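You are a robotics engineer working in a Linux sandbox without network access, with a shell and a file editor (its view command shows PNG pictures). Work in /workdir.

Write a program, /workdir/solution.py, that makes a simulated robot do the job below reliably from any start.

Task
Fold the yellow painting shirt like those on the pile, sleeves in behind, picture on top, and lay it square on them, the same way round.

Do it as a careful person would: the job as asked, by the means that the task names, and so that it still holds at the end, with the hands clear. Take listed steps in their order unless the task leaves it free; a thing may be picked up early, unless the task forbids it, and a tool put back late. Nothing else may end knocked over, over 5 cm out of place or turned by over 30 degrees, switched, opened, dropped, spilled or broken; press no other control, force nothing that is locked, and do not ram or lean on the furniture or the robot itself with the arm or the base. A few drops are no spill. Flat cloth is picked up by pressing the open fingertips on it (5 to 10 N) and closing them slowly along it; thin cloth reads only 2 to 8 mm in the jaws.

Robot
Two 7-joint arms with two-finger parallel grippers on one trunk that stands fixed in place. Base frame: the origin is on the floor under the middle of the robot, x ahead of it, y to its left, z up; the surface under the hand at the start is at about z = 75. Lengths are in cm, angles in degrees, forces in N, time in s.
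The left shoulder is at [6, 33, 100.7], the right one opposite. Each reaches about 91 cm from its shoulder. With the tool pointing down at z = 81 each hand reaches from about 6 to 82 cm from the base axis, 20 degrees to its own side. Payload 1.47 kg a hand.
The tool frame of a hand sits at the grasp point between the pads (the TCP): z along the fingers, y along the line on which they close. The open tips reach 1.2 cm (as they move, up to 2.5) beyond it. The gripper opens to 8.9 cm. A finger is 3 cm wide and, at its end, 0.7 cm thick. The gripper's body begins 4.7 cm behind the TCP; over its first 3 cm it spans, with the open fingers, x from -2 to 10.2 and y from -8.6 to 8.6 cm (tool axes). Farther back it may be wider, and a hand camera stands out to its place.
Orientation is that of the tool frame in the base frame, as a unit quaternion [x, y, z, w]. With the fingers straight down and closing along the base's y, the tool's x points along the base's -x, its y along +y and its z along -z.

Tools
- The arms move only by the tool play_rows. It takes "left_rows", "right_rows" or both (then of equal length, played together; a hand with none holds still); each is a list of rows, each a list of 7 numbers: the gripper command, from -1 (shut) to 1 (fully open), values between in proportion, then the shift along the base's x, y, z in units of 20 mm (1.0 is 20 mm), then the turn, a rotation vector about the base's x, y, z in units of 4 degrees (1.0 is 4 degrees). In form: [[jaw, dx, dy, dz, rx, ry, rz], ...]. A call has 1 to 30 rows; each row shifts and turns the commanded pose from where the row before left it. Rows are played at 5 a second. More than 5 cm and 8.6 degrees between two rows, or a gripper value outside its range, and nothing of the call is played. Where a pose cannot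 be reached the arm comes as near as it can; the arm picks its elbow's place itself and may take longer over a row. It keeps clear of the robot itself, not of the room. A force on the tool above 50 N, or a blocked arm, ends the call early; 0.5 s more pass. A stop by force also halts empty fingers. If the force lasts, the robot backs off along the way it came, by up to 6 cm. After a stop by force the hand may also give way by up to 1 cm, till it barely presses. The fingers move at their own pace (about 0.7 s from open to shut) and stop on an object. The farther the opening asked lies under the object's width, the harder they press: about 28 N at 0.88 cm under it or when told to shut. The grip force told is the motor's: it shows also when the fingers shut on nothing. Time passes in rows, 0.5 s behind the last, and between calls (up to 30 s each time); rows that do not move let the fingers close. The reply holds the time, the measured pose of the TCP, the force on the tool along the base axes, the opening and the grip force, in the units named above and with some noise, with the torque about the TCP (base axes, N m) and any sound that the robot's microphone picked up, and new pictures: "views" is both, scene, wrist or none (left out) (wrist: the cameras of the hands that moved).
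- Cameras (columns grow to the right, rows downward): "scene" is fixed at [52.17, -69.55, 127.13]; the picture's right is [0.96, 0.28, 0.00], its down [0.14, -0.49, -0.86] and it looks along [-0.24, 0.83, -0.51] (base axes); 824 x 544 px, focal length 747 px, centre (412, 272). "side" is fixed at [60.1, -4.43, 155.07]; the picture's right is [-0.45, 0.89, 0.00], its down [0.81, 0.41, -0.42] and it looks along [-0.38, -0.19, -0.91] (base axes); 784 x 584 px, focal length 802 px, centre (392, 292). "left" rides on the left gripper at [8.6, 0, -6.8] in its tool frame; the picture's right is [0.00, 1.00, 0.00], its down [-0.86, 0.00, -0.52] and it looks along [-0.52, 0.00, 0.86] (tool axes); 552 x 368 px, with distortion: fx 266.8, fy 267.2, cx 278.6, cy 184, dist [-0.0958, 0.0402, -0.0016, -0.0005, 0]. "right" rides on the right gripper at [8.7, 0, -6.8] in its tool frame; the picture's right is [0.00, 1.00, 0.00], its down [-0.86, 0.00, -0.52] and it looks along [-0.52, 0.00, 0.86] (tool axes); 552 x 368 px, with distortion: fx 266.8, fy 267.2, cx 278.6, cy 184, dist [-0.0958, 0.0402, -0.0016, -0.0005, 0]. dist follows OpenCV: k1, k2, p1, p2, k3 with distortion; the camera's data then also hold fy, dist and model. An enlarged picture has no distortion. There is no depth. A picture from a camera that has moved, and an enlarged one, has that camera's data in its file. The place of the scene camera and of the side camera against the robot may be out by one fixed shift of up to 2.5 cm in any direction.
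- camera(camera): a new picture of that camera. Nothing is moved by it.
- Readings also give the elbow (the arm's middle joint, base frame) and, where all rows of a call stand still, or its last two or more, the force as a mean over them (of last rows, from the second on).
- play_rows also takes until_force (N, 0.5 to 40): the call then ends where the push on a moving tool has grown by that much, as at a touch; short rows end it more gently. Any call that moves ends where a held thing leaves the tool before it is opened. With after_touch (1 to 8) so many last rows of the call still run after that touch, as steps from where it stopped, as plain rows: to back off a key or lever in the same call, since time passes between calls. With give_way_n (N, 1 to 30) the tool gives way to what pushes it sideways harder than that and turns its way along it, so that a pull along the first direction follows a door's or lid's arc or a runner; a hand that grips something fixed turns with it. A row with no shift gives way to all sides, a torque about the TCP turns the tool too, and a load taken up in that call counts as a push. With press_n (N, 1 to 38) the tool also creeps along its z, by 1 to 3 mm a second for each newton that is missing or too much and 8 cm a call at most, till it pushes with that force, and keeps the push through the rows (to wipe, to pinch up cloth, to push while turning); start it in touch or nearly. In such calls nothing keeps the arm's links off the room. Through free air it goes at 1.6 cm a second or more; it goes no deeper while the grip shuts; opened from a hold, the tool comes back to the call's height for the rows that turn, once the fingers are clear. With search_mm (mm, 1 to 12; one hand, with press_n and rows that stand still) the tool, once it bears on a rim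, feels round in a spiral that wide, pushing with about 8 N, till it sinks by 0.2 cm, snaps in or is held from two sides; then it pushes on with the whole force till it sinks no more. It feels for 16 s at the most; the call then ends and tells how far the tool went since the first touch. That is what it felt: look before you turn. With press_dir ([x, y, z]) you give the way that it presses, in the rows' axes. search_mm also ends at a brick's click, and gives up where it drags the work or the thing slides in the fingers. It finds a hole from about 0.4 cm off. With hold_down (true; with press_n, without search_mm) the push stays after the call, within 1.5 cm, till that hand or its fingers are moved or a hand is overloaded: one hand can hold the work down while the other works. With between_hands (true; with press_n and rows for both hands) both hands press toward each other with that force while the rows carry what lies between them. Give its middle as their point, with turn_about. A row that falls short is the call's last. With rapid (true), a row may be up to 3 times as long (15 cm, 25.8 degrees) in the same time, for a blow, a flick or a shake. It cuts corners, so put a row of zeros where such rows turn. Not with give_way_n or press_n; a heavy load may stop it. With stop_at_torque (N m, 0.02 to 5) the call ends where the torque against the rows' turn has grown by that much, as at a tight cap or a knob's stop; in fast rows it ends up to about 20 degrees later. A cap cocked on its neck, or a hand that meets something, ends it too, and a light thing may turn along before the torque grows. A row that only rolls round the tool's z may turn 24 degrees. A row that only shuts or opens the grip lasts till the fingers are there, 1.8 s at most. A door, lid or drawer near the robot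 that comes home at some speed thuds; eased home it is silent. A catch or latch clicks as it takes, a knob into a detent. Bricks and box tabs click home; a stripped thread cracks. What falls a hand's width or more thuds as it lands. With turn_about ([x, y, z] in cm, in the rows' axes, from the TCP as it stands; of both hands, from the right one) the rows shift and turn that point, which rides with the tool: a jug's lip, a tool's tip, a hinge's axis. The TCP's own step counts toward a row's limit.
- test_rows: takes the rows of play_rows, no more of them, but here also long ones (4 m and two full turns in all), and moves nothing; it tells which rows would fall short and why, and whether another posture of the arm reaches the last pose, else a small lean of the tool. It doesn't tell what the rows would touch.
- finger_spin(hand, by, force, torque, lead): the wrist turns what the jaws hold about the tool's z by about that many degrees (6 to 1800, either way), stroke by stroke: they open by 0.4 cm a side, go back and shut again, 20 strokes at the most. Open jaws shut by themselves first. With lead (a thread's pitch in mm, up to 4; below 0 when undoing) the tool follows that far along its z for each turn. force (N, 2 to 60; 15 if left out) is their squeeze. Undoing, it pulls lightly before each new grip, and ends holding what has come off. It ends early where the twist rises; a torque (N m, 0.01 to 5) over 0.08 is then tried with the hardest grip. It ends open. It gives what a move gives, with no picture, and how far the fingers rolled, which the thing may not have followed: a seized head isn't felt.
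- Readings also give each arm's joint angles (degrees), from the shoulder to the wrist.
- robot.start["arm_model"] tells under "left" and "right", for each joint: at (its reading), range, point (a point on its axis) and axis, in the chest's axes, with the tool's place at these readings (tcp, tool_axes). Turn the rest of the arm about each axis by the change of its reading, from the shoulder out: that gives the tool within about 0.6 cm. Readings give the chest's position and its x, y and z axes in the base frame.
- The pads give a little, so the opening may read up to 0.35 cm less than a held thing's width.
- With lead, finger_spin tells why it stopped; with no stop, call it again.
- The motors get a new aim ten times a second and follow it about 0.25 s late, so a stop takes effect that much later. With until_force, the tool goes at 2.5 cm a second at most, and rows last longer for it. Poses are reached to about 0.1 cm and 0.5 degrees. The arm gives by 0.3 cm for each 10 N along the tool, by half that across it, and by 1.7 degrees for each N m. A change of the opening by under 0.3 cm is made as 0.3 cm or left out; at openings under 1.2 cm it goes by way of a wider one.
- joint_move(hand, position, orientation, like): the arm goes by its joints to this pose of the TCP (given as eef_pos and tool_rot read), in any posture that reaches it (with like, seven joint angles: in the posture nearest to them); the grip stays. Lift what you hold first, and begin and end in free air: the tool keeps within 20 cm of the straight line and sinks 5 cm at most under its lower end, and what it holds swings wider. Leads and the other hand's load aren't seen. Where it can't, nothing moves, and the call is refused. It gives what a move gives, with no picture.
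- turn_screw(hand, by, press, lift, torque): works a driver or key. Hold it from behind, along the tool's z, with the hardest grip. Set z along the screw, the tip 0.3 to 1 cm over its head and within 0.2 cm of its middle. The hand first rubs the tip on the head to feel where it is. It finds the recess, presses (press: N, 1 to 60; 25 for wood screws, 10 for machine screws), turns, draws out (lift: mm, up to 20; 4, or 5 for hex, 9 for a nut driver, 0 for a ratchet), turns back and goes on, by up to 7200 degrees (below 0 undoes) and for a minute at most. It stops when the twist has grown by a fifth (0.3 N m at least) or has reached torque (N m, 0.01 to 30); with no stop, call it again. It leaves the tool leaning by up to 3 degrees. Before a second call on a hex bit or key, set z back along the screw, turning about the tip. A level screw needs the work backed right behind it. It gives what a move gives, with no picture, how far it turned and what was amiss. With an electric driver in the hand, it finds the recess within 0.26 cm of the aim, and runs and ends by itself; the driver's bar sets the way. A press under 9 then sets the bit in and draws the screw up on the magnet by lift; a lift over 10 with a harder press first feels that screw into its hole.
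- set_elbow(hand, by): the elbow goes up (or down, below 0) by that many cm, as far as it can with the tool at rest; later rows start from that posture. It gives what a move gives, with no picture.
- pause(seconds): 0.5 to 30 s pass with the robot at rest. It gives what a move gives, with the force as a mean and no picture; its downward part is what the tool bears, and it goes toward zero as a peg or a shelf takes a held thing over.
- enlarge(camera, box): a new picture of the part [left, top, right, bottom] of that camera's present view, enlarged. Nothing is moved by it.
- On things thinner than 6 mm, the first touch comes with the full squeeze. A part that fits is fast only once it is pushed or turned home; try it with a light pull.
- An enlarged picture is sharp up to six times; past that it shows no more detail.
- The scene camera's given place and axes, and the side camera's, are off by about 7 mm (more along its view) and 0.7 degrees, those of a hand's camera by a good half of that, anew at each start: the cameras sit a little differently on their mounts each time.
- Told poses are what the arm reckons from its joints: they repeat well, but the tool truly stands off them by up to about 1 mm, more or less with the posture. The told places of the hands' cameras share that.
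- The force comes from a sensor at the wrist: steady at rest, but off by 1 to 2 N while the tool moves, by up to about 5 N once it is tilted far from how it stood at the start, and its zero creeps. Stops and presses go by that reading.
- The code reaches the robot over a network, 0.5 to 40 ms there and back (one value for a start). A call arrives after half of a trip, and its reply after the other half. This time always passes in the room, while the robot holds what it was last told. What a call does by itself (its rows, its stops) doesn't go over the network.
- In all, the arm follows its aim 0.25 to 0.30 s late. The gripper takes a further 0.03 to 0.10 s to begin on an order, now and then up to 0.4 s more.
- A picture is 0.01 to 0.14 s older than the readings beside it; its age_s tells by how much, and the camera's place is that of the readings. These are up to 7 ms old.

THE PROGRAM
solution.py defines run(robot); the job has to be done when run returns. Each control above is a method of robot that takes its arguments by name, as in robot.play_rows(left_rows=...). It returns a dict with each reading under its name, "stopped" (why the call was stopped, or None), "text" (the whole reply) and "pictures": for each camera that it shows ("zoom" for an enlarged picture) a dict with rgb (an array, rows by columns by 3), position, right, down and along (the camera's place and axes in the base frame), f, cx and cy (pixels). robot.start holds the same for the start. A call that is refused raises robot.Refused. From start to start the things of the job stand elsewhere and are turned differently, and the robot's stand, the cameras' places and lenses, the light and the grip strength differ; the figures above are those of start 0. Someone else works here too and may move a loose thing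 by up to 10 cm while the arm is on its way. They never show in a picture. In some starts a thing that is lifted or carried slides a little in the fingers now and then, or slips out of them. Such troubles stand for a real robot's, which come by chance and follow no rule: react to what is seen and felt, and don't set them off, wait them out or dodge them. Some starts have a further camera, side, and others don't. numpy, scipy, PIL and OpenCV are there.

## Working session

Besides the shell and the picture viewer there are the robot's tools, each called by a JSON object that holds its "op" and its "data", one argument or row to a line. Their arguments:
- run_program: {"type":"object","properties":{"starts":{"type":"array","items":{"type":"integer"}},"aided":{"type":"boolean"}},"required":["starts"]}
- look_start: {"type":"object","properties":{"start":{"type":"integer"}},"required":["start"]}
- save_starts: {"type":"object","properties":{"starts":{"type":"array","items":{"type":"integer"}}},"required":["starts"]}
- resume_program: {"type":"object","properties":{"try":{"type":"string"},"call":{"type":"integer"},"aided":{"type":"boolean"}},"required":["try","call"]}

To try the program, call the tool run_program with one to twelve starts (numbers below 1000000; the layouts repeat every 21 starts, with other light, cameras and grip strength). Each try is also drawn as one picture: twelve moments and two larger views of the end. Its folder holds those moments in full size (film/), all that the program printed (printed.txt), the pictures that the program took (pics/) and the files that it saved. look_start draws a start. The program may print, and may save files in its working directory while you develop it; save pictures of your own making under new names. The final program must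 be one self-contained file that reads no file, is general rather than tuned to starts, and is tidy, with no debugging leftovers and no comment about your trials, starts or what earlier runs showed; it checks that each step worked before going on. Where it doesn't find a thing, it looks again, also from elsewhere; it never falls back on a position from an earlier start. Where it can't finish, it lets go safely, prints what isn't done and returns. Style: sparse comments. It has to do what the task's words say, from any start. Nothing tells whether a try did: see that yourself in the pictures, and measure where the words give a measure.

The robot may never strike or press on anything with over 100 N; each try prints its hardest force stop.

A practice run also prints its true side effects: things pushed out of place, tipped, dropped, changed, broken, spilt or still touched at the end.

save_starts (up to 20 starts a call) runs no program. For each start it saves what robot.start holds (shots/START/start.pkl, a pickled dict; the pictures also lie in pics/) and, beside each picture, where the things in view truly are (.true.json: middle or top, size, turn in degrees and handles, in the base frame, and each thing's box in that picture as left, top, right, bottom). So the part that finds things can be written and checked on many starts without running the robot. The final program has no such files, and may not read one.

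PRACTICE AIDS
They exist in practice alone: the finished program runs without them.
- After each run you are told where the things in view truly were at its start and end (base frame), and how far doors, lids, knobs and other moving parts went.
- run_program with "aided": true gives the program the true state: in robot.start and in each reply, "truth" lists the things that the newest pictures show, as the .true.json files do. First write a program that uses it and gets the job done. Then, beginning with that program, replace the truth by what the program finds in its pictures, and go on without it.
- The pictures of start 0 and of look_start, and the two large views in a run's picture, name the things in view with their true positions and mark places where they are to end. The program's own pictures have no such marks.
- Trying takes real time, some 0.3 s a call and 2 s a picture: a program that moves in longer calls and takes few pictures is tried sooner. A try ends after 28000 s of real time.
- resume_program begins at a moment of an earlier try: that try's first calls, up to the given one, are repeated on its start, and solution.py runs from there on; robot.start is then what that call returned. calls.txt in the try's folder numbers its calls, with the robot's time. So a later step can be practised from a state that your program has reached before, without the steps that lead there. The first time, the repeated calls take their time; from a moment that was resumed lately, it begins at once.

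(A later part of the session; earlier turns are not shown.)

```bash
cd /workdir; for f in dbg hooks main mock kin show grid; do echo "#### $f"; cat dev/$f.py; done; cat /tmp/m1.py; ls runs | tail -30; ls shots | head -3; ls shots/0 shots/0/pics
```

```text
#### dbg


# ---- development hooks
import builtins, os, pickle, time, sys
np.set_printoptions(precision=1, suppress=True, linewidth=200)
_lf = None
def log(*a):
    global _lf
    if not os.path.exists('printed.txt'): return builtins.print(*a)
    _lf = _lf or open('log.txt', 'w'); builtins.print(*a, file=_lf, flush=True)
def START():
    return int(os.getcwd().split('start')[-1].split('_')[0])
class Spy:
    def __init__(s, r):
        s.r = r; s.start = r.start; s.Refused = r.Refused; s.k = 0; s.truth = r.start.get('truth'); s.t0 = time.time(); s.clock = r.start['clock']; s.last = r.start
    def __getattr__(s, name):
        f = getattr(s.r, name)
        def g(**kw):
            d = f(**kw); s.k += 1
            fr = sys._getframe(1); names = []
            while fr and len(names) < 4:
                if fr.f_code.co_name not in ('move', 'picture', '<dictcomp>', '<listcomp>', '<module>'): names.append(fr.f_code.co_name)
                fr = fr.f_back
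            if name in ('camera', 'enlarge'):
                p = d['pictures']['zoom' if name == 'enlarge' else kw['camera']]
                if d.get('truth'): s.truth = d['truth']
                pickle.dump({'pic': {k: v for k, v in p.items() if k != 'rgb'}, 'truth': d.get('truth'), 'by': names}, open(f'p{s.k:03d}.pkl', 'wb'))
                cv2.imwrite(f'p{s.k:03d}.jpg', p['rgb'][..., ::-1], [1, 97, cv2.IMWRITE_JPEG_SAMPLING_FACTOR, cv2.IMWRITE_JPEG_SAMPLING_FACTOR_444])
                p['k'] = s.k
            elif 'clock' in d:
                hs = [h for h in HANDS if h + '_rows' in kw] or HANDS
                n = len(kw.get(hs[0] + '_rows', []))
                txt = ''
                for h in hs:
                    e = ''
                    if h + '_rows' in kw and hasattr(s, 'last'):
                        e = f" e={np.linalg.norm(np.array(s.last[h+'_eef_pos']) + 2*np.sum(kw[h+'_rows'],0)[1:4] - d[h+'_eef_pos']):.1f}"
                    txt += f" |{h[0]} {np.array(d[h+'_eef_pos'])}{e} F{np.array(d[h+'_force'])} w={d[h+'_gripper_width']} J{np.round(d[h+'_joint angles']).astype(int).tolist()}".replace(', ', ',')
                log(f"#{s.k} {names[0]} t={d['clock']:.1f}(+{d['clock']-s.clock:.1f},{n}r) R={time.time()-s.t0:.0f}{txt}", ('STOP ' + d['stopped'][:90]) if d['stopped'] else '')
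                s.clock = d['clock']; s.last = d
            return d
        return g
    def shirt(s):
        t = [x for x in (s.truth or []) if x['name'].startswith('yellow')]
        return t[0] if t else None
def draw(view, name, polys=(), pts=(), centre=None, half=32):
    im = np.ascontiguousarray(view.rgb[..., ::-1]).copy()
    cols = [(255, 0, 255), (255, 80, 0), (0, 0, 255), (255, 255, 255), (0, 0, 0)]
    for i, p in enumerate(polys): cv2.polylines(im, [np.round(view.cells(np.asarray(p)[:, :2]) * 16).astype(np.int32)], True, cols[i % 5], 1, cv2.LINE_AA, 4)
    for i, p in enumerate(pts): cv2.circle(im, tuple(np.round(view.cells(np.asarray(p)[:2])).astype(int).tolist()), 3, cols[i % 5], -1)
    c = view.cells(centre) if centre is not None else np.array(im.shape[:2]) / 2
    n = int(2 * half / CELL)
    im = cv2.getRectSubPix(im, (n, n), (float(c[0]), float(c[1])))[::-1, ::-1]
    if name: cv2.imwrite(name + '.jpg', im, [1, 92])
    return np.ascontiguousarray(im)
def loadpic(f):
    d = pickle.load(open(f + '.pkl', 'rb')); d['pic']['rgb'] = cv2.imread(f + '.jpg')[..., ::-1].copy(); return d
def guarded(f):
    def run(robot):
        import traceback
        try: f(Spy(robot))
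        except Exception as e:
            log(traceback.format_exc()); builtins.print('EXC', repr(e)[:100])
    return run
#### hooks

def _rgb(view):
    uv = project(view.pic, np.dstack([view.xy, np.full(view.xy.shape[:2], view.height)])).astype(np.float32)
    view.rgb = cv2.remap(view.pic['rgb'], uv[..., 0], uv[..., 1], cv2.INTER_CUBIC)
    return view
def _fmt(x):
    if isinstance(x, Frame): return f"F({x.origin},{x.turn:.0f},{x.size})"
    if isinstance(x, np.ndarray) and x.size > 8: return '..'
    if isinstance(x, (list, tuple)): return '(' + ','.join(_fmt(y) for y in x) + ')'
    if isinstance(x, dict): return '{' + ','.join(f'{k}:{_fmt(y)}' for k, y in x.items()) + '}'
    if isinstance(x, (float, np.floating)): return f'{x:.1f}'
    if callable(x) or isinstance(x, View): return '..'
    return str(x)
_S = dict(n=0, last='start', job=None)
def _trace(name, mark=True):
    f = getattr(Job, name)
    def g(self, *a, **k):
        _S['job'] = self
        log('>>', name, 'call', self.arms.robot.k, _fmt(a)[:260])
        if mark: _S['last'] = name
        try: r = f(self, *a, **k)
        except Trouble as t:
            if not getattr(t, 'told', 0): log('!! TROUBLE', name, t); t.told = 1
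            raise
        if name in ('find_pile', 'feel_height', 'find_folded'): log('<<', name, _fmt(r), _fmt(self.pile), [(t['centre'], t['yaw'] + 90) for t in (self.arms.robot.truth or []) if t['name'].startswith('folded')])
        if name == 'survey': log('<< table', _fmt((self.near, self.wall, self.left)))
        return r
    setattr(Job, name, g)
for _n in 'make_room push hang_out trail turn_over_tip lay_by_hem let_go fold_sides fold_in fold_collar_over transfer'.split(): _trace(_n)
for _n in 'survey find_pile feel_height find_folded pinch lay fetch_pile return_pile spread'.split(): _trace(_n, False)
_view_of = Job.view_of
def view_of(self, where, height, level, box, hand=None):
    v = _view_of(self, where, height, level, box, hand); _S['n'] += 1
    t = self.arms.robot.shirt(); by = sys._getframe(1).f_code.co_name
    _S['name'] = f"v{_S['n']:02d}_{'P' if by == 'find_pile' else ''}{_S['last']}"; _S['pts'] = t['own_corners'] + [t['neck']] if t else []
    _S['where'] = np.array(where); _S['half'] = 20 if height < 50 else 33
    draw(_rgb(v), _S['name'], [], _S['pts'], where, _S['half'])
    pickle.dump((where, level), open(f"w{self.arms.robot.k:03d}.pkl", 'wb'))
    log('LOOK', _S['name'], 'call', self.arms.robot.k, t and ' '.join(f'{k}={t[k]}'.replace(' ', '') for k in t if k not in ('name', 'box', 'centre')))
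    return v
Job.view_of = view_of
_find_hem = find_hem
def find_hem(view, outline):
    hem, e = _find_hem(view, outline); p = hem.local(outline)
    draw(view, _S['name'], [hem.world([(17, HEM / 2), (0, HEM / 2), (0, -HEM / 2), (17, -HEM / 2)])] if e < 1.6 else [], _S['pts'], _S['where'], 33)
    log('HEM', _fmt(hem), f'{e:.2f}', 'area', round(signed_area(outline)), 'pink', round(len(view.print_on(outline)) * CELL ** 2), 'flat', lies_flat(hem, outline))
    if e < 1.1: log('   ', _fmt([[side_at(p, u, s, 0.5) for u in range(4, 21, 4)] + [side_at(p, 32, s, 7)] + [end_at(p, s * v, 1) for v in (5, 11)] for s in (1, -1)]))
    return hem, e
_fco = Job.fold_collar_over
def fco(self, shirt, outline):
    p = shirt.local(outline)
    log('STRIP', ' '.join(f"{k}:{-side_at(p, k, -1, .6):.1f}/{side_at(p, k, 1, .6):.1f}" for k in range(2, 41, 4)), 'u', p[:, 0].min().round(1), p[:, 0].max().round(1))
    return _fco(self, shirt, outline)
Job.fold_collar_over = fco
#### main

@guarded
def run(robot):
    Job(robot).run()
#### mock
import sys, os, json, glob, importlib.util
sys.path.insert(0,'/workdir/dev')
from kin import *
class Refused(Exception): pass
TEE=np.array([(15.5,0),(15.5,26),(19,24.5),(24,33),(14,39),(6,42),(0,40.5),(-6,42),(-14,39),(-24,33),(-19,24.5),(-15.5,26),(-15.5,0)],float)
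class Mock:
    Refused=Refused
    def __init__(s,n,table=None):
        s.start=pickle.load(open(f'/workdir/shots/{n}/start.pkl','rb')); th={}
        for f in glob.glob(f'/workdir/shots/{n}/pics/*.true.json')+glob.glob(f'/workdir/shots/{(n+21)%42 if (n+21)%42<40 else n}/pics/*.true.json'):
            for t in json.load(open(f))['things']: th[(t['name'],t['centre'][2])]=t
        s.things=list(th.values()); s.start['truth']=s.things; s.start.setdefault('text','')
        s.q={h:np.array(s.start[h+'_joint angles']) for h in HANDS}; s.w={h:8.9 for h in HANDS}; s.t=0
        sh=thing(s.things,'yellow')[0]; s.cloth=np.array(sh['corners'])[:,:2]; s.pink=None
        s.pile=max(thing(s.things,'folded'),key=lambda t:t['centre'][2])
        T=json.load(open('/workdir/dev/tables.json')); s.table=T[n%21]
    def state(s,**k):
        d=dict(clock=s.t,stopped=None,text='',pictures={},truth=s.things,**k)
        for h in HANDS:
            p,R,_,_=K[h].fk(s.q[h]); d.update({h+'_eef_pos':p.tolist(),h+'_tool_rot':Rot.from_matrix(R).as_quat().tolist(),h+'_force':[0,0,0],h+'_gripper_width':max(.3,s.w[h]),h+'_gripper_force':20 if s.w[h]<.3 else 0,h+'_joint angles':s.q[h].tolist()})
        return d
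    def play_rows(s,left_rows=None,right_rows=None,**k):
        lim=3 if k.get('rapid') else 1
        for h,rows in(('left',left_rows),('right',right_rows)):
            if rows is None: continue
            assert 1<=len(rows)<=30
            p,R,_,_=K[h].fk(s.q[h]); R=Rot.from_matrix(R); worst=0
            for r in rows:
                r=np.array(r); assert abs(r[0])<=1 and np.linalg.norm(r[1:4])<=2.5*lim and np.linalg.norm(r[4:])<=2.15*lim
                p=p+2*r[1:4]; R=Rot.from_rotvec(4*r[4:],degrees=True)*R; s.q[h],e=K[h].ik(s.q[h],p,R); s.w[h]=(r[0]+1)*4.45; worst=max(worst,e)
            if worst>.6: print(f'!!! {h} short by {worst:.1f} -> {p} {np.round(s.q[h])}')
            n=len(rows)
        if left_rows and right_rows: assert len(left_rows)==len(right_rows)
        s.t+=n*.2+.5
        d=s.state()
        if k.get('until_force'): d['stopped']='force'
        return d
    def test_rows(s,**k): return dict(text="")
    def pause(s,seconds): s.t+=seconds; return s.state()
    def cam(s,c,box=None):
        if c in HANDS:
            p,R,_,_=K[c].fk(s.q[c]); C=R@np.array([[0,1,0],[-.8565,0,-.5162],[-.5162,0,.8565]]).T
            pic=dict(position=p+R@CAMP,right=C[:,0],down=C[:,1],along=C[:,2],f=267.,cx=276.,cy=184.)
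        else: pic={k:v for k,v in s.start['pictures'][c].items()}
        if box is not None:
            z=min(552/(box[2]-box[0]),368/(box[3]-box[1])); pic.update(f=pic['f']*z,cx=276-((box[0]+box[2])/2-pic['cx'])*z,cy=184-((box[1]+box[3])/2-pic['cy'])*z)
        im=np.full((368,552,3),(150,150,140),np.uint8); uv=np.stack(np.meshgrid(np.arange(552),np.arange(368)),-1)
        def paint(poly,z,col):
            X=onplane(pic,uv,z); m=np.zeros((800,1200),np.uint8); cv2.fillPoly(m,[np.round((np.array(poly)+[0,120])[:,::-1]*5).astype(np.int32)],255)
            im[(cv2.remap(m,((X[...,1]+120)*5).astype(np.float32),(X[...,0]*5).astype(np.float32),1)>127)&(rays(pic,uv)[...,2]<0)]=col
        x0,x1,y0,y1=s.table; paint([(x0,y0),(x1,y0),(x1,y1),(x0,y1)],75,(120,146,124)); paint(s.cloth,75.3,(190,160,76))
        if s.pink is not None: paint(s.pink,75.3,(215,148,130))
        c0=np.array(s.pile['centre'][:2]); u=hd(s.pile['yaw']+90)[:2]; v=hd(s.pile['yaw']+180)[:2]
        paint([c0+u*a+v*b for a,b in[(-11.4,-9.4),(10,-9.4),(11.4,-5),(10.3,0),(11.4,5),(10,9.4),(-11.4,9.4)]],79.2,(190,160,76))
        paint([c0+u*(-6+5*np.cos(t))+v*3.8*np.sin(t) for t in np.arange(0,6.3,.3)],79.2,(215,148,130))
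        pic['rgb']=np.clip(im+np.random.randn(368,552,3)*2,0,255).astype(np.uint8); return pic
    def camera(s,camera): return dict(s.state(),pictures={camera:s.cam(camera)})
    def enlarge(s,camera,box): return dict(s.state(),pictures={'zoom':s.cam(camera,box)})
    def flat(s,c,az,face=False):
        u=hd(az)[:2]; v=hd(az-90)[:2]; f=lambda P:np.array(c)+P[:,:1]*v+(P[:,1:]-21)*u
        s.cloth=f(TEE); t=thing(s.things,'yellow')[0]; t['own_corners']=np.c_[s.cloth[[0,-1,3,-4]],[75]*4].tolist()
        s.pink=f(np.array([(4,21),(4,31),(-4,31),(-4,21.)])) if face else None
def load(f='/workdir/solution.py'):
    sp=importlib.util.spec_from_file_location('sol',f); m=importlib.util.module_from_spec(sp); sp.loader.exec_module(m); return m
if __name__=='__main__':
    m=load()
    for n in map(int,sys.argv[1:]):
        os.makedirs(f'/tmp/mock/0_start{n}',exist_ok=True); os.chdir(f'/tmp/mock/0_start{n}'); print('=====',n); m.run(Mock(n))
#### kin
import sys; sys.path.insert(0,'/workdir/dev')
from lib import *
D=pickle.load(open('/workdir/shots/0/start.pkl','rb'))
class Kin:
    def __init__(s,h):
        m=D['arm_model'][h]; s.at=np.array(m['at']); s.pt=np.array(m['point'])+[0,0,100.7]; s.ax=np.array([unit(a) for a in m['axis']])
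        s.tcp=np.array(m['tcp'])+[0,0,100.7]; s.R=Rot.from_matrix(np.array(m['tool_axes']).T).as_matrix(); s.lim=np.array(m['range'])
    def fk(s,q):
        R=np.eye(3); t=np.zeros(3); P=[];A=[]
        for i in range(7):
            P.append(R@s.pt[i]+t);A.append(R@s.ax[i])
            Ri=cv2.Rodrigues(s.ax[i]*np.radians(q[i]-s.at[i]))[0]
            t=t+R@(s.pt[i]-Ri@s.pt[i]); R=R@Ri
        return R@s.tcp+t,R@s.R,np.array(P),np.array(A)
    def ik(s,q,p,R,it=30):
        q=np.array(q,float);R=R.as_matrix()
        for _ in range(it):
            x,Q,P,A=s.fk(q)
            e=np.r_[p-x,20*cv2.Rodrigues(R@Q.T)[0].ravel()]
            if np.linalg.norm(e)<.05:break
            J=np.r_[np.cross(A,x-P).T,20*A.T]
            dq=np.degrees(J.T@np.linalg.solve(J@J.T+2*np.eye(6),e))
            if _<2:
                N=np.eye(7)-np.linalg.pinv(J)@J; dq+=N@np.array([0,0,-q[2]*.15,0,-q[4]*.15,0,0])
            dq*=min(1,10/np.abs(dq).max())
            q=np.clip(q+dq,s.lim[:,0]+3,s.lim[:,1]-3)
        return q,np.linalg.norm(e)
    def line(s,q,p,R,n=15):
        x,Q,_,_=s.fk(q);Q=Rot.from_matrix(Q);rv=(R*Q.inv()).as_rotvec();w=0
        for i in range(1,n+1):
            q,e=s.ik(q,x+(p-x)*i/n,Rot.from_rotvec(rv*i/n)*Q); w=max(w,e)
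        return q,e,w
K={h:Kin(h) for h in HANDS}
if __name__=='__main__':
    k=K['right']
    for yaw,pitch in[(0,0),(0,-30),(30,-45),(45,-60),(60,-60),(90,-60),(60,-90),(90,-90),(0,31)]:
        print('yaw',yaw,'pitch',pitch)
        for x,y in[(25,-10),(35,0),(45,0),(55,0),(65,0),(75,0),(50,20),(60,20),(60,35),(70,20),(50,-20),(65,-20),(80,-20)]:
            ok=[z for z in range(77,175,5) if k.line(k.at,np.array([x,y,z]),down(yaw,pitch),6)[1]<.3]
            print('   ',(x,y),(ok[0],ok[-1],len(ok)) if ok else None,end='')
        print()
#### show
import sys,glob,os; sys.path.insert(0,'/workdir/dev')
from sheet import *
# show.py rundir-prefix cols width globs...
d=sorted(glob.glob(f'/workdir/runs/{sys.argv[1]}*'))[0]
fs=[f for g in sys.argv[4:] for f in sorted(glob.glob(f'{d}/{g}.jpg')+glob.glob(f'{d}/{g}.png'))]
cv2.imwrite('/workdir/pics/a.png',sheet([cv2.imread(f) for f in fs],int(sys.argv[2]),int(sys.argv[3]),[os.path.basename(f)[:-4] for f in fs]))
#### grid
import sys,glob,os; sys.path.insert(0,'/workdir/dev')
from sheet import *
# grid.py run width names... [@starts]
run,w=sys.argv[1],int(sys.argv[2]); names=[a for a in sys.argv[3:] if a[0]!='@']; sel=[a[1:] for a in sys.argv[3:] if a[0]=='@']
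ims=[];L=[]
ds=sorted(glob.glob(f'/workdir/runs/{run}_*'),key=lambda d:int(d.split('start')[-1].split('_')[0]))
for d in ds:
    s=d.split('start')[-1]
    if sel and s not in sel: continue
    for n in names:
        f=sorted(glob.glob(f'{d}/{n}.jpg')+glob.glob(f'{d}/{n}.png'))
        ims.append(cv2.imread(f[-1]) if f else np.zeros((20,40,3),np.uint8)); L.append(s+' '+(os.path.basename(f[-1])[:-4] if f else n))
cols=len(names)*max(1,1700//(w*len(names)))
cv2.imwrite('/workdir/pics/a.png',sheet(ims,cols,w,L))
import sys,os; sys.path.insert(0,'/workdir/dev')
from mock import *
m=load(); os.makedirs('/tmp/mock/0_start8',exist_ok=True); os.chdir('/tmp/mock/0_start8')
r=Mock(8); r.flat((51,-9),0); thing(r.things,'yellow')[0]['neck']=[71.4,-9,75]; m.run(r)
007_start11
007_start17
007_start19
007_start20
007_start5
007_start7
007_start8
007_start9
008_start0
008_start1
008_start11
008_start17
008_start19
008_start20
008_start5
008_start7
008_start8
008_start9
009_start8
010_start8
011_start8
012_start8
013_start8
014_start8
015_start8
016_start8
017_start8
018_start8
019_start8
020_start8
0
1
10
shots/0:
pics
start.pkl

shots/0/pics:
000_left.json
000_left.png
000_left.true.json
000_right.json
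000_right.png
000_right.true.json
000_scene.json
000_scene.png
000_scene.true.json
000_side.json
000_side.png
000_side.true.json
```

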